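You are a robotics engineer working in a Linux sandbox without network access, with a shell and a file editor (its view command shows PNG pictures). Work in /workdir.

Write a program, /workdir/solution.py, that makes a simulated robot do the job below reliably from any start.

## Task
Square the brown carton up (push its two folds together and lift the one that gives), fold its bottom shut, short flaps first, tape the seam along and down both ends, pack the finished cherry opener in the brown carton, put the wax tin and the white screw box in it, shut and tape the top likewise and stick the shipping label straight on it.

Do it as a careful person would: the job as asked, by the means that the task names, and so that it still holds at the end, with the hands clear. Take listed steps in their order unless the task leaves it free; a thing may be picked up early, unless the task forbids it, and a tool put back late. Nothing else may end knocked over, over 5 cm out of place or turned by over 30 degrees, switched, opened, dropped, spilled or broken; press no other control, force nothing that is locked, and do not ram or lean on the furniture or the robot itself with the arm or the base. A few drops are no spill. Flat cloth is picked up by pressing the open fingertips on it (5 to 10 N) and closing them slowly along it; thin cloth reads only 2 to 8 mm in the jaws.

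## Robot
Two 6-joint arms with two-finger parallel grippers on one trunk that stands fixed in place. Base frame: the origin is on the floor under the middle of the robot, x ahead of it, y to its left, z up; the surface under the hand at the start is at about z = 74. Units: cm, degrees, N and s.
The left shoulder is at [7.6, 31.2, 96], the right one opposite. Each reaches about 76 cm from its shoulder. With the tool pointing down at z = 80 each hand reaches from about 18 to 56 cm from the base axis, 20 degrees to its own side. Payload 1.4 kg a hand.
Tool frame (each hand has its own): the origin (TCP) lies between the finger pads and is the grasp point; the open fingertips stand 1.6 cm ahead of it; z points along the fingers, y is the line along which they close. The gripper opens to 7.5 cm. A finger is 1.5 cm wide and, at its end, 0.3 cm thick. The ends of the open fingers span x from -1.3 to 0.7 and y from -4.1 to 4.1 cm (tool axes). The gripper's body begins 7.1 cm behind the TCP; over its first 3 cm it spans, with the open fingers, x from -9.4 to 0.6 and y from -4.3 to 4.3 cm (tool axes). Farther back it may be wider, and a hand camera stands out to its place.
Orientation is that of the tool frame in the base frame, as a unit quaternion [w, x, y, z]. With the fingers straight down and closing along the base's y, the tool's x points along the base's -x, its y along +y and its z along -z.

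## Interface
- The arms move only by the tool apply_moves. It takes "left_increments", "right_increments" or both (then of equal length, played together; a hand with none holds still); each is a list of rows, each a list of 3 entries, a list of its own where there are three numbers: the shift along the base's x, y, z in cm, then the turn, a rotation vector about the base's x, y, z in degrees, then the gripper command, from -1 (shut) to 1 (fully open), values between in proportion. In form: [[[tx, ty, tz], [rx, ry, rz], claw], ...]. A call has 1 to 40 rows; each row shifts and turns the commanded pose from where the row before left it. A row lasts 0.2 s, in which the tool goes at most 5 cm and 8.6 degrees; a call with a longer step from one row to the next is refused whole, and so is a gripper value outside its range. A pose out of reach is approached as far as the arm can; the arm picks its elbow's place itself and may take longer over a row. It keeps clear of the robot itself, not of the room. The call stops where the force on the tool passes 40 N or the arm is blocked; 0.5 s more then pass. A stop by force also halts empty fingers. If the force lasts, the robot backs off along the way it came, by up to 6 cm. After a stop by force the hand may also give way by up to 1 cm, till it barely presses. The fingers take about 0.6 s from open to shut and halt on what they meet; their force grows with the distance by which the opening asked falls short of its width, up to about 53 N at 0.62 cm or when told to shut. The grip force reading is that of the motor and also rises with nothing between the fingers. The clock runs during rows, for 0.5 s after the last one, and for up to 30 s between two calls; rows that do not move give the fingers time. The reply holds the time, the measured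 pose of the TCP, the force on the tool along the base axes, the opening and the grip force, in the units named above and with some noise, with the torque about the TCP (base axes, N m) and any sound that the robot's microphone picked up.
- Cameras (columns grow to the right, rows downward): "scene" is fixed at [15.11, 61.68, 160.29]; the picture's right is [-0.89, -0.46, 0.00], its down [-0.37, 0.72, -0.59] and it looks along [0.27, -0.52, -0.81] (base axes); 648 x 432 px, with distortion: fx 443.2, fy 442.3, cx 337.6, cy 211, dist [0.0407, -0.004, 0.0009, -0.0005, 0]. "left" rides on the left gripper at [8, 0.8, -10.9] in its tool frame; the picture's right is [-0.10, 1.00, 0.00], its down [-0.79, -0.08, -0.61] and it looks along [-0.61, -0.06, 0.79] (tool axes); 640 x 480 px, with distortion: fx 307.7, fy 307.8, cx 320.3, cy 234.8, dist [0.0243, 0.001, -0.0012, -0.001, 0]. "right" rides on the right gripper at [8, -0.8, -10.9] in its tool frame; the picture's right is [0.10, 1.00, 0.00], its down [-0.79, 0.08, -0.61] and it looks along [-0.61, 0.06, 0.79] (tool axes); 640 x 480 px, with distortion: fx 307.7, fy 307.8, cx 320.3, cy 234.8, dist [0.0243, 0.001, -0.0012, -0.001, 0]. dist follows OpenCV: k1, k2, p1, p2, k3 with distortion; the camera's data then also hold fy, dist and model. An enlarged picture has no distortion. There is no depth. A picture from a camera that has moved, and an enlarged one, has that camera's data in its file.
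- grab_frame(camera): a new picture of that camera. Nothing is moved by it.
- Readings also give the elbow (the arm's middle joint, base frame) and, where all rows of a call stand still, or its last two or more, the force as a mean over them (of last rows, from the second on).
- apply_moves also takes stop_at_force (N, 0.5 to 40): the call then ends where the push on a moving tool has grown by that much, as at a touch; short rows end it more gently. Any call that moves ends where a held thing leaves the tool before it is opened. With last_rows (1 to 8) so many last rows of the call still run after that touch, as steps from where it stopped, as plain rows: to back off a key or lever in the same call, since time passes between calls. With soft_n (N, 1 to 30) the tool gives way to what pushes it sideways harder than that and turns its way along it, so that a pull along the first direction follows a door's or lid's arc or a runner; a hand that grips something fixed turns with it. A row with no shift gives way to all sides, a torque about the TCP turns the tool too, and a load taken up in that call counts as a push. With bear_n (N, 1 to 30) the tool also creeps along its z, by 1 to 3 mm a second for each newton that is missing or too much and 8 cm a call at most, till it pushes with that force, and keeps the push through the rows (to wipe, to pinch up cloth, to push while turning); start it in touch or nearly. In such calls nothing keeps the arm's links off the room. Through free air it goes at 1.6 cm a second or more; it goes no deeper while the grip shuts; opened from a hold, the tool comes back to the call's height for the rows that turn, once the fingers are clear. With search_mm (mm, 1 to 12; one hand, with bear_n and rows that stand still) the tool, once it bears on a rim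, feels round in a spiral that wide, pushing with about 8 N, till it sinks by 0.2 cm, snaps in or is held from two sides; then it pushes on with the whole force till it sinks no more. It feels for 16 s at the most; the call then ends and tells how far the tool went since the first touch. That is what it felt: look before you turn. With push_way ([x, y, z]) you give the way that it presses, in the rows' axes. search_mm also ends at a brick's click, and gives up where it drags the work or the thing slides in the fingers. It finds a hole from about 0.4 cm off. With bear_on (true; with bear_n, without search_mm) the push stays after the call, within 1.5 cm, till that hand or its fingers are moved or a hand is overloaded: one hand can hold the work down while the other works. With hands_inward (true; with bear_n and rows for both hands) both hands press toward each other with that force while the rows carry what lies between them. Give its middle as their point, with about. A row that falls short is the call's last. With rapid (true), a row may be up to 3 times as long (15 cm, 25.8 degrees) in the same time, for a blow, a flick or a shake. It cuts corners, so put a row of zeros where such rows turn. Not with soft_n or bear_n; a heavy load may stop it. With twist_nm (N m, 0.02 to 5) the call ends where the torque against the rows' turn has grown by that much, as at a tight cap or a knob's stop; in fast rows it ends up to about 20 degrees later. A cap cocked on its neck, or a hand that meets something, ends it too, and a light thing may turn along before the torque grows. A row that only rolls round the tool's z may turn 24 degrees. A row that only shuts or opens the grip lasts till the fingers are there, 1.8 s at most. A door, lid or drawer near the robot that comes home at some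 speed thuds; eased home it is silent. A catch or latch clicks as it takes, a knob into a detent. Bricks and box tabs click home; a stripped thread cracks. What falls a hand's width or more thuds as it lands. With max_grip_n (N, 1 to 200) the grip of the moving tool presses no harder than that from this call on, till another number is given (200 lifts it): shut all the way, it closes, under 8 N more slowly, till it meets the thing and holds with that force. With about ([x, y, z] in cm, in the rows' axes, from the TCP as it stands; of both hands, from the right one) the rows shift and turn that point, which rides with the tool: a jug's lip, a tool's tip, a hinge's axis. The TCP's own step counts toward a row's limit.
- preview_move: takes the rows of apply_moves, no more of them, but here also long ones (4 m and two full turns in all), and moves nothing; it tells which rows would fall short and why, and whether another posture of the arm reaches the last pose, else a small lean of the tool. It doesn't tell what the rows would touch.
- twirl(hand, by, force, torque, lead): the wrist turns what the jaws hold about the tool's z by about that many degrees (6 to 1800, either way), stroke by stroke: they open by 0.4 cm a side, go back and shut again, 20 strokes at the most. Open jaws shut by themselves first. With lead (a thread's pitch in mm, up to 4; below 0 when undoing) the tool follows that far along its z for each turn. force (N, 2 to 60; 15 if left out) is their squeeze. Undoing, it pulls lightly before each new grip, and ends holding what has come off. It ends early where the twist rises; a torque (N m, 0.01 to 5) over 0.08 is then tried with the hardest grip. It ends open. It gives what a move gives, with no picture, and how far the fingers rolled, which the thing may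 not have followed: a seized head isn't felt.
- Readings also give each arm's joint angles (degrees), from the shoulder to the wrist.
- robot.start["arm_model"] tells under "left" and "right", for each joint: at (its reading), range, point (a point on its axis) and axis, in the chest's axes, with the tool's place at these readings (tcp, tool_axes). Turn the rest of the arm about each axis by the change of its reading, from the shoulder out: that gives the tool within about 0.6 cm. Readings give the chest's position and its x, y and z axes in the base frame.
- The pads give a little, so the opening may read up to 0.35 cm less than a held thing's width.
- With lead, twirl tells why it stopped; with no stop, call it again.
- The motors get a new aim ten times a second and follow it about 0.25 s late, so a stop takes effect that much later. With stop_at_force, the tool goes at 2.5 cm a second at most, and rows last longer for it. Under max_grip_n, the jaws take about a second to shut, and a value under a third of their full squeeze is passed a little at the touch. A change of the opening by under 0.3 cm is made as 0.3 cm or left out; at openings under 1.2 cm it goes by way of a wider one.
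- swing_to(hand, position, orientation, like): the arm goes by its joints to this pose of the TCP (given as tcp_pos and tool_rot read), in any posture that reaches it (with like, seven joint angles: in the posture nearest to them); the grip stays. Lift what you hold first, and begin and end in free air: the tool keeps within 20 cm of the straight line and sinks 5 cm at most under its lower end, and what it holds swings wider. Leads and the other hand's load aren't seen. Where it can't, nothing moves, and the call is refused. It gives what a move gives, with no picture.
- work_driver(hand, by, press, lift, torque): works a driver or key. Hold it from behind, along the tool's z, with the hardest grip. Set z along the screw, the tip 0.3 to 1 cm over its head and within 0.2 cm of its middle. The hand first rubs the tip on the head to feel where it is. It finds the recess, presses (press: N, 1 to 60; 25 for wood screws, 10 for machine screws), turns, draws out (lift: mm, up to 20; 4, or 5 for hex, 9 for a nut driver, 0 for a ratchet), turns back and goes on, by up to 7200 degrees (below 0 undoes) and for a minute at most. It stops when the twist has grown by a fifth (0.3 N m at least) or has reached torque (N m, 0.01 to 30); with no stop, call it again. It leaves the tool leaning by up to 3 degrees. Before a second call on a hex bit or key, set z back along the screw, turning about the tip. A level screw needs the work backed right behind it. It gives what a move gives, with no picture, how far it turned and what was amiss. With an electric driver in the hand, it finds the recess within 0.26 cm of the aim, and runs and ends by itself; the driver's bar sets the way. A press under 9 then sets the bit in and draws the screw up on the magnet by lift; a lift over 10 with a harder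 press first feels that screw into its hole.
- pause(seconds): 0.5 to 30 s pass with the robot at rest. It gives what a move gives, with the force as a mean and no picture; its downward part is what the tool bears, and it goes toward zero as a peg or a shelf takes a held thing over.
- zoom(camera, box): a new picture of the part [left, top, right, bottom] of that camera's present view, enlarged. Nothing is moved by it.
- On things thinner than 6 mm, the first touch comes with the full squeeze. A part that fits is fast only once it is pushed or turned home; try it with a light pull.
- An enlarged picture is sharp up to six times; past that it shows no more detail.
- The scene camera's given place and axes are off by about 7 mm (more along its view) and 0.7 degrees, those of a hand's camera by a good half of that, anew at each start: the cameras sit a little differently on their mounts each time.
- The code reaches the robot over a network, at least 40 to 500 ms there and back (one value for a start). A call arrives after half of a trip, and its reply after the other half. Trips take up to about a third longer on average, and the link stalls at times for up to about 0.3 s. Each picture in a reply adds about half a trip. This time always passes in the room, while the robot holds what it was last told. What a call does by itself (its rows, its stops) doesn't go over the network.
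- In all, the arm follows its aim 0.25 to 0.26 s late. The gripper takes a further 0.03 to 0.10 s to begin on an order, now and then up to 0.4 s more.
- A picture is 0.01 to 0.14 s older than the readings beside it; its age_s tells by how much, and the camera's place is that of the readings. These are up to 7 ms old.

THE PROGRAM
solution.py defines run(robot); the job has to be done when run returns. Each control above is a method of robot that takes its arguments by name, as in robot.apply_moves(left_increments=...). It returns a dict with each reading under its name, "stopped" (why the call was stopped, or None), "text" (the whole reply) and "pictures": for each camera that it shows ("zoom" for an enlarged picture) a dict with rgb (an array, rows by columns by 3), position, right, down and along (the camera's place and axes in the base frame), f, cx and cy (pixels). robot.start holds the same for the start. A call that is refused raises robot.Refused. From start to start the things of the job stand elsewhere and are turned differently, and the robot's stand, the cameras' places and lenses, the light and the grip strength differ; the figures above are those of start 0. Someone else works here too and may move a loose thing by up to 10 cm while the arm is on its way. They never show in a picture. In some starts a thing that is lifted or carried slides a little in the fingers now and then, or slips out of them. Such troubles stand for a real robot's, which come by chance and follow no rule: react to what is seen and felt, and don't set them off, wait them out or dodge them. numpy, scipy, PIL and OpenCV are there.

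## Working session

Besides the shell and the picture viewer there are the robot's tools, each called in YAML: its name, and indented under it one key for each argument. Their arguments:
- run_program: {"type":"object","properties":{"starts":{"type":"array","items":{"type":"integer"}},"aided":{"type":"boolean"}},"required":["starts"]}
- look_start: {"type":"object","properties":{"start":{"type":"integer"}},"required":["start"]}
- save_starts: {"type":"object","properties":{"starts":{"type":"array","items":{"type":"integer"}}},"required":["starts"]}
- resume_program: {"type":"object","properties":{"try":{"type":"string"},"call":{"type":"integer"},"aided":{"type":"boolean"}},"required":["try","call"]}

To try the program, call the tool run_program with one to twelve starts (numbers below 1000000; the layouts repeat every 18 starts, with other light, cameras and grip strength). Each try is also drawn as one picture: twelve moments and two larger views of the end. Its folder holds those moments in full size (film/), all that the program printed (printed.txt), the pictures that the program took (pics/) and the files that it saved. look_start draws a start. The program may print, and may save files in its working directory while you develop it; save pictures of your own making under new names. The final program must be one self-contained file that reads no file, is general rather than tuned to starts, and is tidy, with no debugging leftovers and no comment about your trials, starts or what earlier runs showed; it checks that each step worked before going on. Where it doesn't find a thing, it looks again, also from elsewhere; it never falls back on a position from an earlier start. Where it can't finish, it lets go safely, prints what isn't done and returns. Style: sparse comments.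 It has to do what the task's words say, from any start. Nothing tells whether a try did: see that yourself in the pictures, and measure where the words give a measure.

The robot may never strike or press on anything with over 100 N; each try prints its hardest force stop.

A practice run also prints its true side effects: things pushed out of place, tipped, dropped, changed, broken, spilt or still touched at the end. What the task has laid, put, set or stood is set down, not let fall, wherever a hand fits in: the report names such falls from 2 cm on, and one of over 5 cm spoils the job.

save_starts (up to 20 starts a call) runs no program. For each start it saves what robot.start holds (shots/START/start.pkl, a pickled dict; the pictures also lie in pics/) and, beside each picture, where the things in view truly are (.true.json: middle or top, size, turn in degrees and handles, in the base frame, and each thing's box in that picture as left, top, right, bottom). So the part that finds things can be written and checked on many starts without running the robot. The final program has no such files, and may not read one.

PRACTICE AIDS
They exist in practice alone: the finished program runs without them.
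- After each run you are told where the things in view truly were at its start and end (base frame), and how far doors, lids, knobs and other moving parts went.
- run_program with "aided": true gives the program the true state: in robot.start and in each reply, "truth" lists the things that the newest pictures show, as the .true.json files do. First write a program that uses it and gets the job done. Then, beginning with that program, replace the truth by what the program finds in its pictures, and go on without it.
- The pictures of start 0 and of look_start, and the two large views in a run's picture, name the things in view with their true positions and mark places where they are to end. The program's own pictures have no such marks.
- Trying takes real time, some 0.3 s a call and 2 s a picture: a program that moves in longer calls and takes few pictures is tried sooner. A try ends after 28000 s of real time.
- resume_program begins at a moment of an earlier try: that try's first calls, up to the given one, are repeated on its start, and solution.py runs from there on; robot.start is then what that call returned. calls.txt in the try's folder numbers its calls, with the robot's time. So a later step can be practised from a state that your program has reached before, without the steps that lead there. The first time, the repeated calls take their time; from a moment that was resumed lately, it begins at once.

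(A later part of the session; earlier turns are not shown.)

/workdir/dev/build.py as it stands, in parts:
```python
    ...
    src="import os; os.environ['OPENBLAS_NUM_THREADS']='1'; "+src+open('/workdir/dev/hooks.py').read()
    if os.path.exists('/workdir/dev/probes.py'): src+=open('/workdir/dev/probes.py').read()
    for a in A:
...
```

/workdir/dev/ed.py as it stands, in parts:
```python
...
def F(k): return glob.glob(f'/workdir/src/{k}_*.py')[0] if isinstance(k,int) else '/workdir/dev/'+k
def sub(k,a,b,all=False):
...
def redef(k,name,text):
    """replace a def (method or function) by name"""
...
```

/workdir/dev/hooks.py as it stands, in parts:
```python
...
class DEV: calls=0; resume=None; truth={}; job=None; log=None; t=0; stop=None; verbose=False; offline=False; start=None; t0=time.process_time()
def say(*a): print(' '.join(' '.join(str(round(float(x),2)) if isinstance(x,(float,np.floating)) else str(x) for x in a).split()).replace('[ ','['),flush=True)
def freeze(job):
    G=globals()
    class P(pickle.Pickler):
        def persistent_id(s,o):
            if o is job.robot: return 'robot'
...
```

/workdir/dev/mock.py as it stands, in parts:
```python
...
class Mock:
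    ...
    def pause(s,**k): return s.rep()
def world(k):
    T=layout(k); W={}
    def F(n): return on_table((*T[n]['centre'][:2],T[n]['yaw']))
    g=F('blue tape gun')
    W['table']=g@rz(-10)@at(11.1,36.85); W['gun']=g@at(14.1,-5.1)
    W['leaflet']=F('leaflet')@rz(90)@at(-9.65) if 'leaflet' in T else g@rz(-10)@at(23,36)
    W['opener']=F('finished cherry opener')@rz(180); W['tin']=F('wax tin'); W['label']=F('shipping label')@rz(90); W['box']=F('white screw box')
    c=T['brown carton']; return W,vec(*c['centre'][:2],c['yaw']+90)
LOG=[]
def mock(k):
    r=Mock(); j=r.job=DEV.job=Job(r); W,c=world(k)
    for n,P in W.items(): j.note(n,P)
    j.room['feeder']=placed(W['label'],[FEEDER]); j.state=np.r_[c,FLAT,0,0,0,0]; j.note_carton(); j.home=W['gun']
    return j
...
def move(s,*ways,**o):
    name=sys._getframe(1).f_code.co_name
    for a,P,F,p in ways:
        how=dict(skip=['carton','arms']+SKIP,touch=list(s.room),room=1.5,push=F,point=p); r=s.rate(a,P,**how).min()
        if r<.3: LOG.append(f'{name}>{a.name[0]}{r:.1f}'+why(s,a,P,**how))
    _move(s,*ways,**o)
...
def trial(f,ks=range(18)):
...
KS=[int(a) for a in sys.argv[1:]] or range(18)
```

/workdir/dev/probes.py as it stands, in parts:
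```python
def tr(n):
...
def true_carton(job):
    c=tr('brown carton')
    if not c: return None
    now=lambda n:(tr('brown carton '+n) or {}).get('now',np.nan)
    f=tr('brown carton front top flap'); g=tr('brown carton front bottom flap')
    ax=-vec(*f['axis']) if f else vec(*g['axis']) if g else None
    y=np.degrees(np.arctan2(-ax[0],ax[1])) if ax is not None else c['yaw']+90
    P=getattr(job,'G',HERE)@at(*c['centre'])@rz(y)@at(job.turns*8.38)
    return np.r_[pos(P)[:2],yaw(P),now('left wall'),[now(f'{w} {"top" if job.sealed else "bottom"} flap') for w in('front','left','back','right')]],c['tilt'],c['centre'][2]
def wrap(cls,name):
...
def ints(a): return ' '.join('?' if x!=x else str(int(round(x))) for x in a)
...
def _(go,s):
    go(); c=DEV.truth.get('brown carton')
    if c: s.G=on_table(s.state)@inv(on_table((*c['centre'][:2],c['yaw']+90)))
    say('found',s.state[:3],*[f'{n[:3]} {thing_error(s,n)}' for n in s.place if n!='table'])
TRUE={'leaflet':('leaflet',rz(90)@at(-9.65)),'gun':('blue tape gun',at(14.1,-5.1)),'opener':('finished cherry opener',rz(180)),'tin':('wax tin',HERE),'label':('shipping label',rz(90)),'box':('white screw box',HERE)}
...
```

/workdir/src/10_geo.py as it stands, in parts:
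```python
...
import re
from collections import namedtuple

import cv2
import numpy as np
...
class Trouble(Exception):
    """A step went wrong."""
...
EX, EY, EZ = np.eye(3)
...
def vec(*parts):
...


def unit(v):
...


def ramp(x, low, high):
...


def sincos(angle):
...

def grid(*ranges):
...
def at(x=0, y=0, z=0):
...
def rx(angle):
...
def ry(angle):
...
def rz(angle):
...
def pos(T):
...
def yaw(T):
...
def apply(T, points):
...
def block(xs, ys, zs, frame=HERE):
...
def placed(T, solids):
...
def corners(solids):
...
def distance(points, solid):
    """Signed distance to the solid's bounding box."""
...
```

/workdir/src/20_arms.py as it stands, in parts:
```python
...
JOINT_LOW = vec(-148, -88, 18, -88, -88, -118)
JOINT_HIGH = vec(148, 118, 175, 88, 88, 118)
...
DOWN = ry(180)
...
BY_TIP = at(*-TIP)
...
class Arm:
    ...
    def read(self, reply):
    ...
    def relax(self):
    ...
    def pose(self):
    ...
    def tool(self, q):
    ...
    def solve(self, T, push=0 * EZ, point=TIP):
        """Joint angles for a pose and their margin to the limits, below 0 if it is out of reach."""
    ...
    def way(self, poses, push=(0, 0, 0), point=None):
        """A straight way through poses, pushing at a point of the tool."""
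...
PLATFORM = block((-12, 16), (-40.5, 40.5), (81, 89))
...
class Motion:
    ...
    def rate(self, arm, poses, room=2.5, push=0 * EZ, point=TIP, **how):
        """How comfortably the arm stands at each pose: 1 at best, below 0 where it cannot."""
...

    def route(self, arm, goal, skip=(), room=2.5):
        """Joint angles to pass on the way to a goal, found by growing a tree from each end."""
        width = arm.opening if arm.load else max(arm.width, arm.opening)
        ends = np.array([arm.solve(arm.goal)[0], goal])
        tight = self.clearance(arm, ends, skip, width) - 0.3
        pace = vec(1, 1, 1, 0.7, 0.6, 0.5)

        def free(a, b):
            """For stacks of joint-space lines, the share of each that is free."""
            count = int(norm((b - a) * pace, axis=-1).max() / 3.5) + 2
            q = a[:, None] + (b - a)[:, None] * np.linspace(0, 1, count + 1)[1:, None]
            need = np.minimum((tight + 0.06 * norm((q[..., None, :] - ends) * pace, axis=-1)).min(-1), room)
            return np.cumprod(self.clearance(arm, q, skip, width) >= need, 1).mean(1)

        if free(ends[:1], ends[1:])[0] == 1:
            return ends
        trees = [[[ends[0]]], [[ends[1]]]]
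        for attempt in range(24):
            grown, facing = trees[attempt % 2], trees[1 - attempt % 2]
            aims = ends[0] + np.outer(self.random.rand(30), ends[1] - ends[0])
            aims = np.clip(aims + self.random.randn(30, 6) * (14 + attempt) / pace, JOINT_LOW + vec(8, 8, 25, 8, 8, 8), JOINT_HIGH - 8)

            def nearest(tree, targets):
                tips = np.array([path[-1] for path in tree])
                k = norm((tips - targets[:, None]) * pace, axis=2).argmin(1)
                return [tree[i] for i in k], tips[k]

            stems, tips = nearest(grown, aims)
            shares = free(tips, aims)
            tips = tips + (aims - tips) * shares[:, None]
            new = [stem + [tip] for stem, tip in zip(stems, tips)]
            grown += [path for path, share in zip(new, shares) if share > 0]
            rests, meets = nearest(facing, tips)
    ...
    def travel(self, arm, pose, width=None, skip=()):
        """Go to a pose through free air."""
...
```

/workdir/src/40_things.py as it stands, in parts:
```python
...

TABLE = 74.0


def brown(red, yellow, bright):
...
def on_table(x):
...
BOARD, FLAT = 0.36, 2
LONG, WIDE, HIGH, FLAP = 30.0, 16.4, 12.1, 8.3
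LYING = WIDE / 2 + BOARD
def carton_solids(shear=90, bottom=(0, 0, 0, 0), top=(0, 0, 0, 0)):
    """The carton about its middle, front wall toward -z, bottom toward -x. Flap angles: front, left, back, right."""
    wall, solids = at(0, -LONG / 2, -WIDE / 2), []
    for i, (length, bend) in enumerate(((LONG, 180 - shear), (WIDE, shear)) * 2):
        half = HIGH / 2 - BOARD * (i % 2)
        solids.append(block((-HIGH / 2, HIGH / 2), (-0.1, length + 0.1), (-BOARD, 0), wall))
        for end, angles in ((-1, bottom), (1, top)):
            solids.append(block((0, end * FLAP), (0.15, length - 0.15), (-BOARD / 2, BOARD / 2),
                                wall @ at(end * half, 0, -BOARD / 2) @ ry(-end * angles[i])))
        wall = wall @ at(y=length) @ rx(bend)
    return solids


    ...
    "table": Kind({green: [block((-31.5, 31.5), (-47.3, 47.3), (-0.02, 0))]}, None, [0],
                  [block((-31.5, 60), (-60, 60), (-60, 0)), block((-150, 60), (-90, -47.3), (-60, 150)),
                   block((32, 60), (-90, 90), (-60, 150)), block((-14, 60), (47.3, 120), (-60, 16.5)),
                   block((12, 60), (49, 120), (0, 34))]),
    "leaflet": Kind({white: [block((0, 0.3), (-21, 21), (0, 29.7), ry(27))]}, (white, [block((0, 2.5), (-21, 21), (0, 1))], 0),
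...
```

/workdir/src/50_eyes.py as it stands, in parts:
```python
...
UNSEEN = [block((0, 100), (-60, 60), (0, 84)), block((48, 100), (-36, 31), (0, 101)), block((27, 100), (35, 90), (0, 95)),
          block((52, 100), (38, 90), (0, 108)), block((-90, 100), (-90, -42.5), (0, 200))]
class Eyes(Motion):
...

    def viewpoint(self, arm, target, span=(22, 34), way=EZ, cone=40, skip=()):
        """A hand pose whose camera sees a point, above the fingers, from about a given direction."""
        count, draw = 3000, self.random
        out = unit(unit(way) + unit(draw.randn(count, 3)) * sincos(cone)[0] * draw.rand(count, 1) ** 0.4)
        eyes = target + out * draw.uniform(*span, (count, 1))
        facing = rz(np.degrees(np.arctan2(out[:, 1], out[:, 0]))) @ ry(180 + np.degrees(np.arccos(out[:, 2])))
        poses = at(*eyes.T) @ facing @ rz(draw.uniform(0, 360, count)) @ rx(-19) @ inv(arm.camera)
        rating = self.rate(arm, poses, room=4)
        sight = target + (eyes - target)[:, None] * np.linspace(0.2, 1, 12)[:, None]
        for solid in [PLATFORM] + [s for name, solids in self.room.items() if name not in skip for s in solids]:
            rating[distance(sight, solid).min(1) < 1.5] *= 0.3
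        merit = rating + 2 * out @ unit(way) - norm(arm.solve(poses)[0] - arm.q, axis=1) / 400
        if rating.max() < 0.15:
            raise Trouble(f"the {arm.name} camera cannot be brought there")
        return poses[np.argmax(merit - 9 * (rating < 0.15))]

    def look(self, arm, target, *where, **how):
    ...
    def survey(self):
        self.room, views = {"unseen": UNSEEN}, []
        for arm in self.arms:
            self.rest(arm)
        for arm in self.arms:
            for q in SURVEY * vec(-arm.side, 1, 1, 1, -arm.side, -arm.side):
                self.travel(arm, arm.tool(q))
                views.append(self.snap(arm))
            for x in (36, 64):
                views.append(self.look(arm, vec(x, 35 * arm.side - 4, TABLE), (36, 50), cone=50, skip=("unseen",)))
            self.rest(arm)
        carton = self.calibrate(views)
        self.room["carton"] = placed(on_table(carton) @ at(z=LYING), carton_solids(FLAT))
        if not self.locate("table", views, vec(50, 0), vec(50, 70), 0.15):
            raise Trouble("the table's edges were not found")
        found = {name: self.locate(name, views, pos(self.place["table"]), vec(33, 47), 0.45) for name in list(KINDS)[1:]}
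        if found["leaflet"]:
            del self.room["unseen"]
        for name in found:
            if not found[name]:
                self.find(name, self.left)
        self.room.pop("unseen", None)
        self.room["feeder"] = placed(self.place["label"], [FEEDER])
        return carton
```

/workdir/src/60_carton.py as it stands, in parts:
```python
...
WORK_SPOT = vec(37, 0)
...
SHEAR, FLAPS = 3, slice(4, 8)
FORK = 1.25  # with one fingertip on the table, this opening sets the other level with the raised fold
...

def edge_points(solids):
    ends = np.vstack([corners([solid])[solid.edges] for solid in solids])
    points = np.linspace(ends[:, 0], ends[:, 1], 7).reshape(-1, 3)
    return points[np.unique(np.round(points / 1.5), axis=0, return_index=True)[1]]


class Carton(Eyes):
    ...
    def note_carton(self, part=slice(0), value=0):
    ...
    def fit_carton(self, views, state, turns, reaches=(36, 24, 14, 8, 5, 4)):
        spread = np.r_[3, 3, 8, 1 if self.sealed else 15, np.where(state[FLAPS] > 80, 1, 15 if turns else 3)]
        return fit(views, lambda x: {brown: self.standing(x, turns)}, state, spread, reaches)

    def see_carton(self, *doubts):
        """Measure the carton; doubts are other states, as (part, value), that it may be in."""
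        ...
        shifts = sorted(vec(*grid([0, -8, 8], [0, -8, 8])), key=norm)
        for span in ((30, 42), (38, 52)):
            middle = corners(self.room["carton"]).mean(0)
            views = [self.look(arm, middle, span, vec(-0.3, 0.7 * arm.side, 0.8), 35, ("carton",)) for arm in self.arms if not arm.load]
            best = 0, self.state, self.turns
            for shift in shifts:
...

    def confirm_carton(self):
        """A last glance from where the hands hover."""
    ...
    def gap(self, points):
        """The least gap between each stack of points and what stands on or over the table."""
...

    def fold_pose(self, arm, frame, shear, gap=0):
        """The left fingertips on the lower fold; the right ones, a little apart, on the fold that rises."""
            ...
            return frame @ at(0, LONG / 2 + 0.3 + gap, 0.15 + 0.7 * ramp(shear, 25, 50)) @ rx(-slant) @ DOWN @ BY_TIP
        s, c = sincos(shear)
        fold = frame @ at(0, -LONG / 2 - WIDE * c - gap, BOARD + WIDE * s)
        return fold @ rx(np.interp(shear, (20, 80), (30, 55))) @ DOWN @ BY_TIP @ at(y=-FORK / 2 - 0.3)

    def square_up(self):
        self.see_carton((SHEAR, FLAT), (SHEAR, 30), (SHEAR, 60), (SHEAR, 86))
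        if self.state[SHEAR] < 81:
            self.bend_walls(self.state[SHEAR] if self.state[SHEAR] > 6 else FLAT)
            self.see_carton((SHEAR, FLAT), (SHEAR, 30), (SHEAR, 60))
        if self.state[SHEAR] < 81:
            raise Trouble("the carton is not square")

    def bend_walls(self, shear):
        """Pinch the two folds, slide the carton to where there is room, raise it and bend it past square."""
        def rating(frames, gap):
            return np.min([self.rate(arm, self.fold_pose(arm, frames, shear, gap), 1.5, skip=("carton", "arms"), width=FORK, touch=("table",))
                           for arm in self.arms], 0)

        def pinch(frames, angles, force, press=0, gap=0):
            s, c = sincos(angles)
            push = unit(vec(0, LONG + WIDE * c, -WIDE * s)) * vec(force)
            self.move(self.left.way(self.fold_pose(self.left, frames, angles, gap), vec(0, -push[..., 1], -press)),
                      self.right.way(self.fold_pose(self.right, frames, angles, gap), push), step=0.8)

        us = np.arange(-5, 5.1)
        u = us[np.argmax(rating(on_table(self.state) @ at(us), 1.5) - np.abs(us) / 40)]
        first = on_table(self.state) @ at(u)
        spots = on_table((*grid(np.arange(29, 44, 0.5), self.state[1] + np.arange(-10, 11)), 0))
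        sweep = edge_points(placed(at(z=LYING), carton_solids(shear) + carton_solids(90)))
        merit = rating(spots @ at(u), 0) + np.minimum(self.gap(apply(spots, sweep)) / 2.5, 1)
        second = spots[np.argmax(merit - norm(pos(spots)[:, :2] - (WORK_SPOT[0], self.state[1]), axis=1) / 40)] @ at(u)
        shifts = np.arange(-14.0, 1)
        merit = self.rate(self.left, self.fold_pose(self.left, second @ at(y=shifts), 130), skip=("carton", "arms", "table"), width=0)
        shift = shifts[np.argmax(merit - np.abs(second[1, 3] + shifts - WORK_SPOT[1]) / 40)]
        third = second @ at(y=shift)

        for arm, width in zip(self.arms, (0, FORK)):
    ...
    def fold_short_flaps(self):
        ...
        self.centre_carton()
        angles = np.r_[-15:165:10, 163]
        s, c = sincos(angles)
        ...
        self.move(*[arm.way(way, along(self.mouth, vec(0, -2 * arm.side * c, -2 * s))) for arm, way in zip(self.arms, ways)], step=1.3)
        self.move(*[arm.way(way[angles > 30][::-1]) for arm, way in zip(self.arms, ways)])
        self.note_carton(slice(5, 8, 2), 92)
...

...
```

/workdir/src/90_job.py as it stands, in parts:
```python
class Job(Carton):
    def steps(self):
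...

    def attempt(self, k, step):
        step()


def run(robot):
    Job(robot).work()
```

View /workdir/dev/m.png

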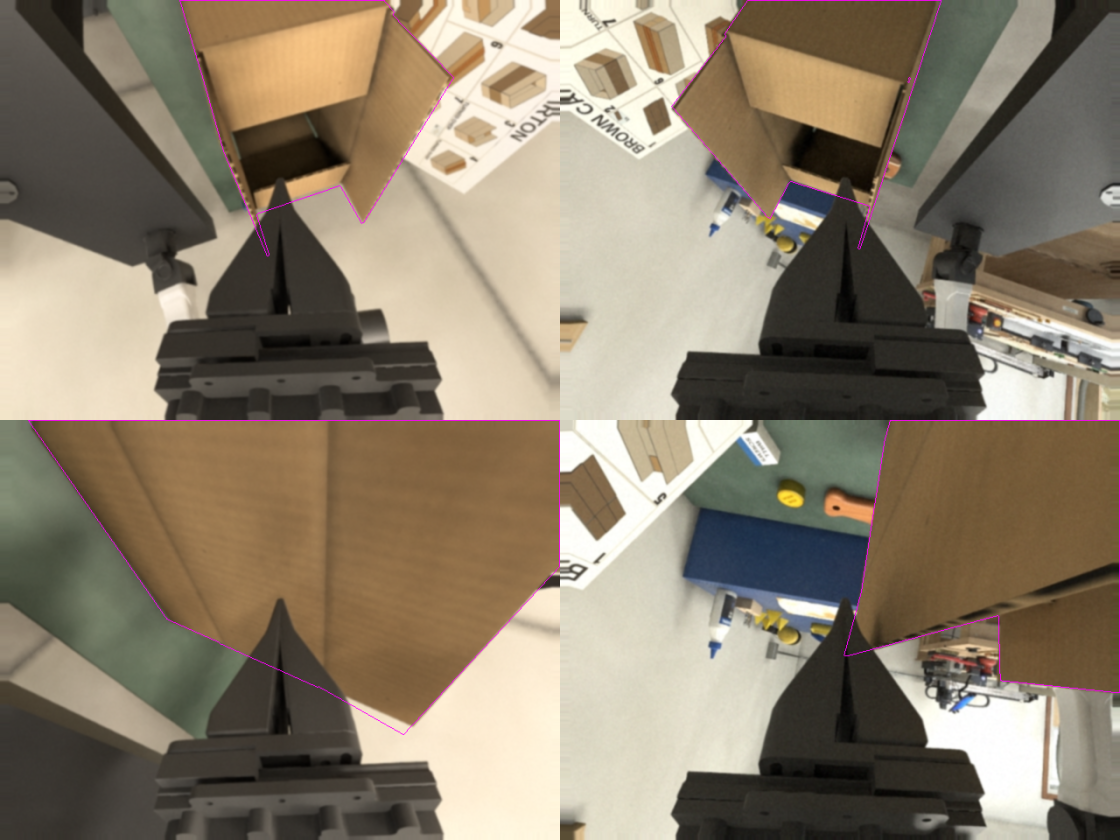

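```bash
cd /workdir && cat > /tmp/e.py <<'EOF'
exec(open('/workdir/dev/ed.py').read())
sub(40,"wall, solids = at(0, -LONG / 2, -WIDE / 2), []","s, c = sincos(shear)\n    wall, solids = at(0, (WIDE * c - LONG) / 2, -WIDE / 2), []")
sub(40,"s, c = sincos(shear)\n    wall, solids = at(0, (WIDE * c - LONG) / 2, -WIDE / 2), []","wall, solids = at(0, (WIDE * sincos(shear)[1] - LONG) / 2, -WIDE / 2), []")
sub('probes.py',"@at(job.turns*8.38)","@at(job.turns*8.38,8.2*sincos(sh)[1])")
sub('probes.py',"    P=getattr(job","    sh=np.nanmean([now('left wall'),now('right wall'),180-now('back wall')]) if any(tr('brown carton '+w+' wall') for w in('left','right','back')) else 90\n    P=getattr(job")
sub('probes.py',"yaw(P),now('left wall'),","yaw(P),sh,")
sub('probes.py',"c['yaw']+90)))\n","c['yaw']+90))@at(y=-8.2))\n")
sub('probes.py',"8.38,8.2*","8.38,-8.2*")
# route
sub(20,'''            aims = ends[0] + np.outer(self.random.rand(30), ends[1] - ends[0])
            aims = np.clip(aims + self.random.randn(30, 6) * (14 + attempt) / pace, JOINT_LOW + vec(8, 8, 25, 8, 8, 8), JOINT_HIGH - 8)
''','''            aims = ends[0] + np.outer(self.random.rand(30), ends[1] - ends[0])
            aims[:8] = grown[0][0]
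            aims[:16] = arm.solve(at(*(7 * self.random.randn(16, 3) + 8 * EZ).T) @ arm.tool(aims[:16]))[0]
            aims[16:] += self.random.randn(14, 6) * (14 + attempt) / pace
            aims, room = np.clip(aims, JOINT_LOW + vec(8, 8, 25, 8, 8, 8), JOINT_HIGH - 8), 0.95 * room
''')
sub(20,"for attempt in range(24):","for attempt in range(30):")
sub(20,"def route(self, arm, goal, skip=(), room=2.5):","def route(self, arm, goal, skip=(), room=2.7):")
redef(50,'viewpoint','''
    def viewpoint(self, arm, points, span=(22, 34), way=EZ, cone=40, skip=()):
        """A hand pose whose camera sees some points, above the fingers, from about a given direction."""
        count, draw, points = 3000, self.random, np.atleast_2d(points)
        target = points.mean(0)
        out = unit(unit(way) + unit(draw.randn(count, 3)) * sincos(cone)[0] * draw.rand(count, 1) ** 0.4)
        eyes = target + out * draw.uniform(*span, (count, 1))
        facing = rz(np.degrees(np.arctan2(out[:, 1], out[:, 0]))) @ ry(180 + np.degrees(np.arccos(out[:, 2])))
        cameras = at(*eyes.T) @ facing @ rz(draw.uniform(0, 360, count)) @ rx(-19 if len(points) == 1 else -12)
        poses = cameras @ inv(arm.camera)
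        rating = self.rate(arm, poses, room=4)
        sight = target + (eyes - target)[:, None] * np.linspace(0.2, 1, 12)[:, None]
        for solid in [PLATFORM] + [s for name, solids in self.room.items() if name not in skip for s in solids]:
            rating[distance(sight, solid).min(1) < 1.5] *= 0.3
        x, y, z = apply(inv(cameras), points).T
        framed = ((np.abs(x) < 0.95 * z) & (np.abs(y + 0.23 * z) < 0.47 * z)).mean(0)
        merit = rating + 2 * out @ unit(way) + 4 * framed - norm(arm.solve(poses)[0] - arm.q, axis=1) / 400
        if rating.max() < 0.15:
            raise Trouble(f"the {arm.name} camera cannot be brought there")
        return poses[np.argmax(merit - 9 * (rating < 0.15))]
''')
sub(60,'''            middle = corners(self.room["carton"]).mean(0)
            views = [self.look(arm, middle, span, vec(-0.3, 0.7 * arm.side, 0.8), 35, ("carton",)) for arm in self.arms if not arm.load]
''','''            points = corners(self.room["carton"])
            views = [self.look(arm, points, span, vec(-0.3, 0.6 * arm.side, 0.9), 40, ("carton",)) for arm in self.arms if not arm.load]
''')
sub(60,"((30, 42), (38, 52))","((32, 46), (40, 55))")
sub(60,"1 if self.sealed else 15,","1 if self.sealed else 3 if turns else 15,")
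redef(60,'fold_pose','''
    def fold_pose(self, arm, frame, shear, gap=0, fork=FORK):
        """The left fingertips on the lower fold, which is the frame's origin; the right ones on the fold that rises."""
        if arm is self.left:
            slant = np.interp(shear, (20, 95, 120), (30, 35, 60))
            return frame @ at(0, 0.3 + gap, 0.15 + 0.7 * ramp(shear, 25, 50)) @ rx(-slant) @ DOWN @ BY_TIP
        s, c = sincos(shear)
        fold = frame @ at(0, -LONG - WIDE * c - gap, BOARD + WIDE * s - (0 if fork else 0.7))
        return fold @ rx(np.interp(shear, (20, 80), (30, 55)) if fork else 5) @ DOWN @ BY_TIP @ at(y=-fork / 2 - 0.3)

    def rate_folds(self, frames, shear, gap, fork=FORK):
        return np.min([self.rate(arm, self.fold_pose(arm, frames, shear, gap, fork), 1.5, skip=("carton", "arms", "table"), width=fork)
                       for arm in self.arms], 0)

    def pinch(self, frames, shear, force, press=0, gap=0):
        s, c = sincos(shear)
        push = unit(vec(0, LONG + WIDE * c, -WIDE * s)) * vec(force)
        self.move(self.left.way(self.fold_pose(self.left, frames, shear, gap), vec(0, -push[..., 1], -press)),
                  self.right.way(self.fold_pose(self.right, frames, shear, gap, self.right.width), push), step=0.8)

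    def take_folds(self, frame, shear, fork):
        for arm, width in zip(self.arms, (0, fork)):
            self.travel(arm, at(z=7) @ self.fold_pose(arm, frame, shear, 0.9, fork), width)
        self.confirm_carton()
        self.pinch(frame, shear, 0, 1.5, 0.9)
        if max((arm.pose - arm.goal)[2, 3] for arm in self.arms) > 0.9:
            raise Trouble("a fingertip came down on something")
        self.pinch(frame @ at(y=0.9), shear, vec(0, 7), 1)

    def leave_folds(self, frame, shear):
        self.note_carton(slice(4), (*apply(frame, -lower_fold(shear))[:2], yaw(frame), shear))
        self.move(*[arm.way(at(0, vec(1, 2) * arm.side, [1, 5]) @ arm.goal) for arm in self.arms])
''')
sub(60,"def edge_points(","def lower_fold(shear):\n    return vec(-2, (LONG + WIDE * sincos(shear)[1]) / 2, 0)\n\n\ndef edge_points(")
redef(60,'square_up','''
    def square_up(self):
        doubts = (SHEAR, FLAT), (SHEAR, 30), (SHEAR, 60), (SHEAR, 88)
        self.see_carton(*doubts)
        if self.state[SHEAR] < 7:
            self.slide_flat()
        if self.state[SHEAR] < 81:
            self.bend_walls(FLAT if self.state[SHEAR] < 7 else self.state[SHEAR])
            self.see_carton(*doubts)
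        if self.state[SHEAR] < 81:
            raise Trouble("the carton is not square")

    def slide_flat(self):
        """Bring the flat carton to where there is room to raise it."""
        spots = on_table(np.c_[self.state[:3], vec(*grid(np.arange(29, 44, 0.5), self.state[1] + np.arange(-10, 11)), 0).T])
        frames = spots @ at(*lower_fold(FLAT))
        sweep = edge_points(placed(at(z=LYING), carton_solids(FLAT)) + placed(at(0, WIDE / 2, LYING), carton_solids()))
        merit = self.rate_folds(frames, FLAT, 1.5) + np.minimum(self.gap(apply(spots, sweep)) / 2.5, 1)
        k = np.argmax(merit - norm(pos(spots)[:, :2] - (WORK_SPOT[0], self.state[1]), axis=1) / 40)
        if merit[0] < merit[k] - 0.2:
            self.take_folds(frames[0], FLAT, 0)
            self.pinch(np.array([frames[0] @ at(0, 0.9, 0.7), frames[k] @ at(z=0.7), frames[k], frames[k]]), FLAT, vec(7, 7, 7, 0))
            self.leave_folds(frames[k], FLAT)
            self.see_carton((SHEAR, 30))
''')
redef(60,'bend_walls','''
    def bend_walls(self, shear):
        """Push the two folds together, lift the one that gives, and bend the walls past square, since they spring back."""
        frame = on_table(self.state) @ at(*lower_fold(shear))
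        self.take_folds(frame, shear, FORK)
        frame = frame @ at(y=0.9)
        squeeze = (10, 20, 35, 60, 130), (20, 14, 9, 7, 5)
        angles = np.linspace(shear, max(shear, 45), 14)
        self.pinch(frame, angles, np.interp(angles, *squeeze), 2 * ramp(angles, 35, 15))
        if norm(pos(self.left.pose - self.right.pose)) > norm(pos(self.left.goal - self.right.goal)) + 2.2:
            self.pinch(frame, angles[::-1], 6)
            raise Trouble("the folds did not give")

        shifts = np.arange(-14.0, 1)
        merit = self.rate(self.left, self.fold_pose(self.left, at(y=shifts) @ frame, 130), skip=("carton", "arms", "table"), width=0)
        shift = shifts[np.argmax(merit - np.abs(frame[1, 3] - LONG / 2 + shifts - WORK_SPOT[1]) / 25)]
        self.right.width = 2 * FORK
        angles = np.linspace(angles[-1], 127, 20)
        frames = at(y=shift * ramp(angles, angles[0], 108)) @ frame
        self.pinch(frames, angles, np.interp(angles, *squeeze))
        self.pause(7)
        self.pinch(frames[-1], vec(116, 106, 96, 86), vec(4, 3, 2, 0))
        self.leave_folds(frames[-1], 88)
''')
sub(60,"angles = np.r_[-15:165:10, 163]","angles = np.r_[-15:165:10, 166]")
sub(60,'''        self.move(*[arm.way(way[angles > 30][::-1])''','''        self.pause(12)
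        self.move(*[arm.way(way[angles > 30][::-1])''')
EOF
python3 /tmp/e.py; cat > dev/t.py <<'EOF'
exec(open('/workdir/dev/mock.py').read())
def f(j):
    j.state[:2]=apply(on_table(j.state),-8.2*EY)[:2]; j.note_carton()
    for n,s in j.steps()[1:]:
        s(); LOG.append(ints(j.state[:3]).replace(' ',','))
trial(f,KS)
EOF
dev/both dev/t.py | cut -c1-230
```

```text
0 pinch>l-0.8(opener@0) pinch>l-0.5(opener@0) leave_folds>r-0.3(joint@1 q4) 33,-13,0 37,-6,0 37,-2,0 crease:r0.4(carton@1) | 208s cpu10
1 pinch>l-1.4(self@0) pinch>r0.0(gun@0) pinch>l0.2(opener@0) pinch>r-0.2(gun@0) pinch>r0.3(gun@0) pinch>l0.2(opener@7) 31,-5,0 35,0,0 crease:r0.5(carton@1) | 169s cpu9
2 pinch>r0.3(gun@0) pinch>r-0.4(table@3) leave_folds>r-1.9(table@1) 32,-10,0 carry>r0.1(joint@0 q6) 37,0,0 crease:r0.4(carton@1) | 180s cpu8
3 pinch>l-1.6(self@0) pinch>r-0.5(gun@0) pinch>r0.2(gun@0) leave_folds>l-0.2(opener@0) pinch>l-0.1(opener@0) pinch>r-0.6(gun@0) pinch>r-0.1(gun@0) pinch>l-0.2(opener@13) pinch>l-0.2(opener@0) leave_folds>r-0.4(joint@1 q4) 34,-13,0
4 pinch>l-0.3(opener@0) pinch>l0.1(opener@0) pinch>r-0.1(gun@0) leave_folds>r-0.8(joint@1 q4) !! the right hand cannot reach its way move<move<leave_folds<bend_walls<square_up | 48s cpu1
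5 32,-2,0 37,0,0 crease:r0.4(carton@1) | 169s cpu8
6 pinch>r-1.4(gun@0) pinch>r-0.3(gun@0) 32,-5,0 37,0,0 crease:r0.4(carton@1) | 170s cpu6
7 32,-6,0 34,-3,0 37,0,0 crease:r0.4(carton@1) | 186s cpu7
8 pinch>r-1.2(gun@0) pinch>r-0.2(gun@0) pinch>l0.1(opener@2) pinch>r-0.1(gun@0) leave_folds>l0.1(opener@0) pinch>l0.1(opener@0) pinch>r0.2(gun@0) pinch>l0.1(opener@13) 32,-4,0 carry>l0.3(joint@10 q4) 36,0,0 crease:r0.4(carton@1) |
9 pinch>l-0.3(opener@0) pinch>l0.1(opener@0) pinch>r0.2(gun@0) leave_folds>r0.2(table@1) 32,-3,0 37,0,0 crease:r0.4(carton@1) | 169s cpu7
10 pinch>r-0.0(gun@0) pinch>l-0.3(opener@2) leave_folds>l-0.4(opener@0) pinch>l-0.5(opener@0) pinch>r-0.5(gun@0) pinch>r-0.2(gun@0) leave_folds>r-0.7(joint@1 q4) !! the right hand cannot reach its way move<move<leave_folds<bend_wa
11 32,-8,0 37,0,0 crease:r0.4(carton@1) | 167s cpu6
12 pinch>l-0.3(opener@0) pinch>l0.1(opener@0) pinch>r-0.1(gun@0) 42,-3,0 37,0,0 crease:r0.4(carton@1) | 154s cpu7
13 pinch>l-0.3(opener@0) pinch>l0.1(opener@0) pinch>r0.2(gun@0) pinch>r0.1(joint@3 q4) leave_folds>r-1.0(table@1) !! the right hand cannot reach its way move<move<leave_folds<bend_walls<square_up | 50s cpu1
14 36,-9,-6 37,-3,0 37,0,0 crease:r0.4(carton@1) | 173s cpu6
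15 32,-1,0 37,0,0 crease:r0.4(carton@1) | 168s cpu7
16 pinch>r0.1(gun@0) pinch>r0.0(gun@0) 32,-5,0 37,0,0 crease:r0.4(carton@1) | 170s cpu6
17 pinch>l-0.3(opener@0) pinch>l0.1(opener@0) pinch>r0.2(gun@0) leave_folds>r-0.6(table@1) 32,-13,0 !! there is no room to take hold of the carton carry<slide_carton<turn_carton<<lambda> | 57s cpu3
```

```bash
cd /workdir && cat > /tmp/e.py <<'EOF'
exec(open('/workdir/dev/ed.py').read())
sub(40,'''[block((-31.5, 60), (-60, 60), (-60, 0)), block((-150, 60), (-90, -47.3), (-60, 150)),
                   block((32, 60), (-90, 90), (-60, 150)), block((-14, 60), (47.3, 120), (-60, 16.5)),
                   block((12, 60), (49, 120), (0, 34))]),''','''[block((-150, 60), (-90, -47.3), (-60, 150)), block((32, 60), (-90, 90), (-60, 150)),
                   block((-14, 60), (47.3, 120), (-60, 16.5)), block((12, 60), (49, 120), (0, 34))]),''')
sub(50,'self.room, views = {"unseen": UNSEEN}, []','self.room, views = {"unseen": UNSEEN, "top": [TABLE_TOP]}, []')
sub(40,"TABLE = 74.0\n","TABLE = 74.0\nTABLE_TOP = block((-90, 150), (-150, 150), (0, TABLE))\n")
sub('mock.py',"    j.room['feeder']","    j.room['top']=[TABLE_TOP]; j.room['feeder']")
sub('mock.py',"vec(*c['centre'][:2],c['yaw']+90)","vec(*apply(on_table((*c['centre'][:2],c['yaw']+90)),-8.2*EY)[:2],c['yaw']+90)")
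sub(60,"def lower_fold(shear):\n    return vec(-2, (LONG + WIDE * sincos(shear)[1]) / 2, 0)","def lower_fold(shear, x):\n    return at(x, (LONG + WIDE * sincos(shear)[1]) / 2)")
redef(60,'rate_folds','''
    def rate_folds(self, frames, shear, gap, fork=FORK):
        return np.min([self.rate(arm, self.fold_pose(arm, frames, shear, gap, fork), 1.5, skip=("carton", "arms", "top"), width=width)
                       for arm, width in zip(self.arms, (0, fork))], 0)
''')
redef(60,'take_folds','''
    def take_folds(self, shear, fork):
        """Set the fingertips against both folds; returns the lower fold's frame and where along it they are."""
        xs = np.arange(-5, 5.1)
        x = xs[np.argmax(self.rate_folds(on_table(self.state) @ lower_fold(shear, xs), shear, 1, fork) - np.abs(xs) / 40)]
        frame = on_table(self.state) @ lower_fold(shear, x)
        for arm, width in zip(self.arms, (0, fork)):
            self.travel(arm, at(z=7) @ self.fold_pose(arm, frame, shear, 0.9, fork), width)
        self.confirm_carton()
        self.pinch(frame, shear, 0, 1.5, 0.9)
        if max((arm.pose - arm.goal)[2, 3] for arm in self.arms) > 0.9:
            raise Trouble("a fingertip came down on something")
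        self.pinch(frame @ at(y=0.9), shear, vec(0, 7), 1)
        return frame @ at(y=0.9), x
''')
redef(60,'leave_folds','''
    def leave_folds(self, frame, shear, x):
        self.note_carton(slice(4), (*pos(frame @ inv(lower_fold(shear, x)))[:2], yaw(frame), shear))
        self.move(*[arm.way(at(0, arm.side, [1, 3]) @ arm.goal) for arm in self.arms])
''')
redef(60,'slide_flat','''
    def slide_flat(self):
        """Bring the flat carton to where there is room to raise it."""
        spots = on_table(np.c_[self.state[:3], vec(*grid(np.arange(29, 44), self.state[1] + np.arange(-10, 11), [-8, 0, 8])).T])
        sweep = edge_points(placed(at(z=LYING), carton_solids(FLAT)) + placed(at(0, WIDE / 2, LYING), carton_solids()))
        merit = np.max([self.rate_folds(spots @ lower_fold(FLAT, x), FLAT, 1) for x in (-5, 0, 5)], 0)
        merit += np.minimum(self.gap(apply(spots, sweep)) / 2, 1)
        k = np.argmax(merit - (norm(pos(spots)[:, :2] - (WORK_SPOT[0], self.state[1]), axis=1) + np.abs(yaw(spots))) / 40)
        if merit[0] < merit[k] - 0.2:
            first, x = self.take_folds(FLAT, 0)
            last = spots[k] @ lower_fold(FLAT, x)
            self.pinch(at(z=[0.7, 0.7, 0, 0]) @ [first, last, last, last], FLAT, vec(7, 7, 7, 0))
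            self.leave_folds(last, FLAT, x)
            self.see_carton((SHEAR, 30))
''')
sub(60,'''        frame = on_table(self.state) @ at(*lower_fold(shear))
        self.take_folds(frame, shear, FORK)
        frame = frame @ at(y=0.9)
''','''        frame, x = self.take_folds(shear, FORK)
''')
sub(60,'''        merit = self.rate(self.left, self.fold_pose(self.left, at(y=shifts) @ frame, 130), skip=("carton", "arms", "table"), width=0)
''','''        merit = self.rate_folds(at(0, shifts[:, None], [0, 3]) @ frame, vec(130, 86), 0, 2 * FORK).min(1)
''')
sub(60,"self.leave_folds(frames[-1], 88)","self.leave_folds(frames[-1], 88, x)")
sub(60,"(20, 80), (30, 55)","(20, 110), (30, 50)")
EOF
python3 /tmp/e.py; cat > dev/t.py <<'EOF'
exec(open('/workdir/dev/mock.py').read())
WARN=.35
def f(j):
    for n,s in j.steps()[1:]:
        s(); LOG.append(ints(j.state[:3]).replace(' ',','))
trial(f,KS)
EOF
sed -i 's/if r<.3: LOG/if r<WARN-.4: LOG/' dev/mock.py; dev/both dev/t.py | cut -c1-230
```

```text
0 36,-12,0 37,0,0 | 184s cpu8
1 32,1,0 37,0,0 | 172s cpu8
2 33,-5,0 37,0,0 | 174s cpu8
3 36,-7,0 37,0,0 | 173s cpu8
4 38,-8,0 37,0,0 | 180s cpu11
5 37,-1,0 | 149s cpu7
6 41,-1,0 37,0,0 | 165s cpu7
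7 34,-5,0 37,0,0 | 176s cpu7
8 33,0,0 37,0,0 | 174s cpu8
9 43,2,0 37,0,0 | 167s cpu7
10 pinch>r-0.7(self@2) leave_folds>r-0.7(self@0) pinch>r-0.4(self@0) pinch>r-0.6(self@3) 34,-15,-8 37,-1,0 | 170s cpu9
11 35,-7,0 37,0,0 | 170s cpu7
12 38,0,0 | 143s cpu6
13 34,-13,0 37,0,0 | 193s cpu8
14 33,-6,0 37,0,0 | 165s cpu8
15 37,0,0 | 148s cpu7
16 40,0,0 37,0,0 | 166s cpu8
17 43,-3,0 37,0,0 | 161s cpu7
```

```bash
cd /workdir && cat > /tmp/e.py <<'EOF'
exec(open('/workdir/dev/ed.py').read())
redef(60,'rate_folds','''
    def rate_folds(self, frames, shears, fork=FORK):
        return np.min([self.rate(arm, self.fold_pose(arm, frames[:, None], vec(*shears), 0.9, fork), 1.5,
                                 skip=("carton", "arms", "top"), width=width) for arm, width in zip(self.arms, (0, fork))], (0, 2))
''')
sub(60,"lower_fold(shear, xs), shear, 1, fork)","lower_fold(shear, xs), (shear, 40 if fork else shear), fork)")
sub(60,"lower_fold(FLAT, x), FLAT, 1)","lower_fold(FLAT, x), (FLAT, 40))")
sub(60,"self.rate_folds(at(0, shifts[:, None], [0, 3]) @ frame, vec(130, 86), 0, 2 * FORK).min(1)","np.minimum(self.rate_folds(at(y=shifts) @ frame, [130]), self.rate_folds(at(0, shifts, 3) @ frame, [86]))")
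redef(90,'attempt','''
    def attempt(self, k, step):
        for left in (3, 2, 1, 0):
            try:
                return step()
            except Trouble as trouble:
                self.back_off(trouble)
                if not left:
                    raise

    def back_off(self, trouble):
        """Stop pushing, and draw each hand back where it is most in the clear."""
        for arm in self.arms:
            arm.relax()
        with suppress(Trouble):
            self.move(*[arm.way(arm.goal) for arm in self.arms])
        for arm in self.arms:
            ways = at(*(unit(self.random.randn(200, 1, 3) + EZ) * np.c_[[1, 2.5, 4]]).transpose(2, 0, 1)) @ arm.pose
            if self.rate(arm, arm.pose[None])[0] < 0.5:
                with suppress(Trouble):
                    self.move(arm.way(ways[self.rate(arm, ways, 4).sum(1).argmax()]), step=1)
''')
sub(10,"from collections import namedtuple\n","from collections import namedtuple\nfrom contextlib import suppress\n")
open(F('probes.py'),'a').write('''@wrap(Job,'back_off')
def _(go,s,e):
    say(f' #{DEV.calls} !!',e,'<'.join(x.name for x in traceback.extract_tb(e.__traceback__)[:0:-1] if x.name not in('_','<lambda>','take','send'))); go()
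''')
EOF
python3 /tmp/e.py; dev/py dev/t.py 10 1 3| cut -c1-230;  python3 dev/build.py
```

```text
10 40,-10,0 !! there is no room to take hold of the carton carry<slide_carton<turn_carton<<lambda> | 58s cpu3
1 32,0,0 37,0,0 | 168s cpu7
3 36,-8,0 37,0,0 | 171s cpu7
1357 lines
```

run_program:
  starts: [1,9,14]
  aided: true

```text
start 1: the program ran to its end; ended at 392 s after 208 calls; force stops 0; side effects: none; picture: runs/057_start1/film.png
truly, at the start (base frame, cm): brown carton middle [29.4, 4.8, 74.2], turned -83.0 degrees; finished cherry opener middle [27.2, 32.7, 76.0], turned -180.0 degrees; brown carton inside top [24.0, 4.1, 82.6], turned -83.0 degrees; wax tin middle [47.8, 42.0, 75.1], turned -175.0 degrees; white screw box middle [49.1, 34.0, 75.0], turned 23.0 degrees; shipping label middle [54.3, -34.8, 81.5], turned -85.0 degrees; brown carton back wall middle [31.4, -11.6, 75.1], turned to 178.0 degrees (shut 90.0, open 0.0); brown carton back bottom flap middle [21.2, -12.8, 75.1], turned to 0.0 degrees (shut 90.0, open 0.0); brown carton front bottom flap middle [19.2, 3.6, 74.2], turned to 0.0 degrees (shut 90.0, open 0.0); brown carton back top flap middle [41.5, -10.4, 75.1], turned to 0.0 degrees (shut 90.0, open 0.0); brown carton left wall middle [28.6, 11.5, 74.9], turned to 2.0 degrees (shut 90.0, open 0.0); brown carton front top flap middle [39.6, 6.0, 74.2], turned to 0.0 degrees (shut 90.0, open 0.0); brown carton left bottom flap middle [18.8, 10.3, 74.9], turned to 0.0 degrees (shut 90.0, open 0.0); brown carton left top flap middle [38.4, 12.7, 74.9], turned to 0.0 degrees (shut 90.0, open 0.0); leaflet middle [56.4, 8.3, 87.3], turned -89.0 degrees; blue tape gun middle [30.4, -37.6, 76.9], turned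 10.0 degrees
truly, at the end (base frame, cm): brown carton middle [29.4, 4.8, 74.2], turned -83.0 degrees; finished cherry opener middle [27.2, 32.7, 76.0], turned -180.0 degrees; brown carton inside top [24.0, 4.1, 82.6], turned -83.0 degrees; white screw box middle [49.1, 34.0, 75.0], turned 23.0 degrees; shipping label middle [54.3, -34.8, 81.5], turned -85.0 degrees; blue tape gun middle [30.4, -37.6, 76.9], turned 10.0 degrees; label feeder middle [56.9, -34.5, 77.7], turned -85.0 degrees
truly, parts that move: brown carton back wall turns from 90 (shut) to 0 (open) degrees: 178 at the start, 178 to 178 on the way, 178 at the end; brown carton back bottom flap turns from 90 (shut) to 0 (open) degrees: 0 at the start, 0 to 0 on the way, 0 at the end; brown carton front bottom flap turns from 90 (shut) to 0 (open) degrees: 0 at the start, 0 to 0 on the way, 0 at the end; brown carton back top flap turns from 90 (shut) to 0 (open) degrees: 0 at the start, 0 to 0 on the way, 0 at the end; brown carton left wall turns from 90 (shut) to 0 (open) degrees: 2 at the start, 2 to 2 on the way, 2 at the end; brown carton front top flap turns from 90 (shut) to 0 (open) degrees: 0 at the start, 0 to 0 on the way, 0 at the end; brown carton left bottom flap turns from 90 (shut) to 0 (open) degrees: 0 at the start, 0 to 0 on the way, 0 at the end; brown carton left top flap turns from 90 (shut) to 0 (open) degrees: 0 at the start, 0 to 0 on the way, 0 at the end

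start 9: the program ran to its end; ended at 319 s after 152 calls; force stops 0; side effects: none; picture: runs/057_start9/film.png
truly, at the start (base frame, cm): brown carton middle [39.5, 12.2, 74.2], turned -90.0 degrees; finished cherry opener middle [39.0, 39.0, 76.0], turned 180.0 degrees; brown carton inside top [34.0, 12.2, 82.6], turned -90.0 degrees; wax tin middle [60.0, 28.4, 75.1], turned 12.0 degrees; white screw box middle [68.7, 40.5, 75.0], turned -148.0 degrees; shipping label middle [64.5, -29.0, 81.5], turned -90.0 degrees; brown carton back bottom flap middle [29.2, -4.2, 75.1], turned to 0.0 degrees (shut 90.0, open 0.0); brown carton back wall middle [39.5, -4.2, 75.1], turned to 178.0 degrees (shut 90.0, open 0.0); brown carton front bottom flap middle [29.2, 12.2, 74.2], turned to 0.0 degrees (shut 90.0, open 0.0); brown carton back top flap middle [49.8, -4.2, 75.1], turned to 0.0 degrees (shut 90.0, open 0.0); brown carton left bottom flap middle [29.6, 19.0, 74.9], turned to 0.0 degrees (shut 90.0, open 0.0); wax rag middle [53.5, 69.3, 90.1], its own corners [[42.7, 79.8, 90.1], [42.8, 59.1, 90.1], [63.7, 59.1, 90.1], [63.6, 79.9, 90.1]], 100% lying open; brown carton left wall middle [39.5, 19.0, 74.9], turned to 2.0 degrees (shut 90.0, open 0.0); brown carton front top flap middle [49.8, 12.2, 74.2], turned to 0.0 degrees (shut 90.0, open 0.0); blue tape gun middle [40.4, -32.6, 76.9], turned 10.0 degrees; brown carton left top flap middle [49.4, 19.0, 74.9], turned to 0.0 degrees (shut 90.0, open 0.0)
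truly, at the end (base frame, cm): brown carton middle [39.5, 12.2, 74.2], turned -90.0 degrees; finished cherry opener middle [39.0, 39.0, 76.0], turned 180.0 degrees; brown carton inside top [34.0, 12.2, 82.6], turned -90.0 degrees; wax tin middle [60.0, 28.4, 75.1], turned 12.0 degrees; white screw box middle [68.7, 40.5, 75.0], turned -148.0 degrees; shipping label middle [64.5, -29.0, 81.5], turned -90.0 degrees; blue tape gun middle [40.4, -32.6, 76.9], turned 10.0 degrees
truly, parts that move: brown carton back bottom flap turns from 90 (shut) to 0 (open) degrees: 0 at the start, 0 to 0 on the way, 0 at the end; brown carton back wall turns from 90 (shut) to 0 (open) degrees: 178 at the start, 178 to 178 on the way, 178 at the end; brown carton front bottom flap turns from 90 (shut) to 0 (open) degrees: 0 at the start, 0 to 0 on the way, 0 at the end; brown carton back top flap turns from 90 (shut) to 0 (open) degrees: 0 at the start, 0 to 0 on the way, 0 at the end; brown carton left bottom flap turns from 90 (shut) to 0 (open) degrees: 0 at the start, 0 to 0 on the way, 0 at the end; brown carton left wall turns from 90 (shut) to 0 (open) degrees: 2 at the start, 2 to 2 on the way, 2 at the end; brown carton front top flap turns from 90 (shut) to 0 (open) degrees: 0 at the start, 0 to 0 on the way, 0 at the end; brown carton left top flap turns from 90 (shut) to 0 (open) degrees: 0 at the start, 0 to 0 on the way, 0 at the end

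start 14: the program ran to its end; ended at 366 s after 214 calls; force stops 0; side effects: none; picture: runs/057_start14/film.png
truly, at the start (base frame, cm): brown carton middle [35.8, 0.5, 74.2], turned -96.0 degrees; finished cherry opener middle [40.0, 30.8, 76.0], turned 174.0 degrees; brown carton inside top [30.3, 1.1, 82.6], turned -96.0 degrees; wax tin middle [60.0, 28.8, 75.1], turned -141.0 degrees; white screw box middle [63.5, 18.6, 75.0], turned 111.0 degrees; shipping label middle [63.3, -39.1, 81.5], turned -77.0 degrees; brown carton back wall middle [34.0, -15.9, 75.1], turned to 178.0 degrees (shut 90.0, open 0.0); brown carton back bottom flap middle [23.8, -14.8, 75.1], turned to 0.0 degrees (shut 90.0, open 0.0); brown carton front bottom flap middle [25.6, 1.6, 74.2], turned to 0.0 degrees (shut 90.0, open 0.0); brown carton back top flap middle [44.1, -17.0, 75.1], turned to 0.0 degrees (shut 90.0, open 0.0); brown carton left wall middle [36.5, 7.2, 74.9], turned to 2.0 degrees (shut 90.0, open 0.0); brown carton front top flap middle [46.0, -0.6, 74.2], turned to 0.0 degrees (shut 90.0, open 0.0); brown carton left bottom flap middle [26.7, 8.3, 74.9], turned to 0.0 degrees (shut 90.0, open 0.0); brown carton left top flap middle [46.3, 6.1, 74.9], turned to 0.0 degrees (shut 90.0, open 0.0); wax rag middle [53.5, 59.3, 90.1], its own corners [[42.7, 69.8, 90.1], [42.8, 49.1, 90.1], [63.7, 49.1, 90.1], [63.6, 69.9, 90.1]], 100% lying open; blue tape gun middle [40.4, -42.6, 76.9], turned 10.0 degrees
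truly, at the end (base frame, cm): finished cherry opener middle [40.0, 30.8, 76.0], turned 174.0 degrees; wax tin middle [60.0, 28.8, 75.1], turned -141.0 degrees; white screw box middle [63.5, 18.6, 75.0], turned 111.0 degrees; shipping label middle [63.3, -39.1, 81.5], turned -77.0 degrees; brown carton left bottom flap middle [26.7, 8.3, 74.9], turned to 0.0 degrees (shut 90.0, open 0.0); wax rag middle [53.5, 59.3, 90.1], its own corners [[42.7, 69.8, 90.1], [42.8, 49.1, 90.1], [63.7, 49.1, 90.1], [63.6, 69.9, 90.1]], 100% lying open; brown carton left wall middle [36.5, 7.2, 74.9], turned to 2.0 degrees (shut 90.0, open 0.0); brown carton front bottom flap middle [25.6, 1.6, 74.2], turned to 0.0 degrees (shut 90.0, open 0.0); blue tape gun middle [40.4, -42.6, 76.9], turned 10.0 degrees
truly, parts that move: brown carton back wall turns from 90 (shut) to 0 (open) degrees: 178 at the start, 178 to 178 on the way, 178 at the end; brown carton back bottom flap turns from 90 (shut) to 0 (open) degrees: 0 at the start, 0 to 0 on the way, 0 at the end; brown carton front bottom flap turns from 90 (shut) to 0 (open) degrees: 0 at the start, 0 to 0 on the way, 0 at the end; brown carton back top flap turns from 90 (shut) to 0 (open) degrees: 0 at the start, 0 to 0 on the way, 0 at the end; brown carton left wall turns from 90 (shut) to 0 (open) degrees: 2 at the start, 2 to 2 on the way, 2 at the end; brown carton front top flap turns from 90 (shut) to 0 (open) degrees: 0 at the start, 0 to 0 on the way, 0 at the end; brown carton left bottom flap turns from 90 (shut) to 0 (open) degrees: 0 at the start, 0 to 0 on the way, 0 at the end; brown carton left top flap turns from 90 (shut) to 0 (open) degrees: 0 at the start, 0 to 0 on the way, 0 at the end
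```

```bash
cd /workdir && dev/pr
```

```text
--- 057_start1
== 0 look round #0 t0 cpu0
#50 !! the leaflet was not found find<survey<look_round
#102 !! the leaflet was not found find<survey<look_round
#154 !! the leaflet was not found find<survey<look_round
#206 !! the leaflet was not found find<survey<look_round
Stopped: the leaflet was not found. Not done: look round; square the carton up; turn its bottom up; fold the bottom's short flaps; fold the bottom's long flaps.
--- 057_start9
== 0 look round #0 t0 cpu0
#36 !! the table's edges were not found survey<look_round
#73 !! the table's edges were not found survey<look_round
#110 !! the leaflet was not found find<survey<look_round
#149 !! the leaflet was not found find<survey<look_round
Stopped: the leaflet was not found. Not done: look round; square the carton up; turn its bottom up; fold the bottom's short flaps; fold the bottom's long flaps.
--- 057_start14
== 0 look round #0 t0 cpu0
#50 !! the leaflet was not found find<survey<look_round
#102 !! the leaflet was not found find<survey<look_round
#156 !! the leaflet was not found find<survey<look_round
#212 !! the gun was not found find<survey<look_round
Stopped: the gun was not found. Not done: look round; square the carton up; turn its bottom up; fold the bottom's short flaps; fold the bottom's long flaps.
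```

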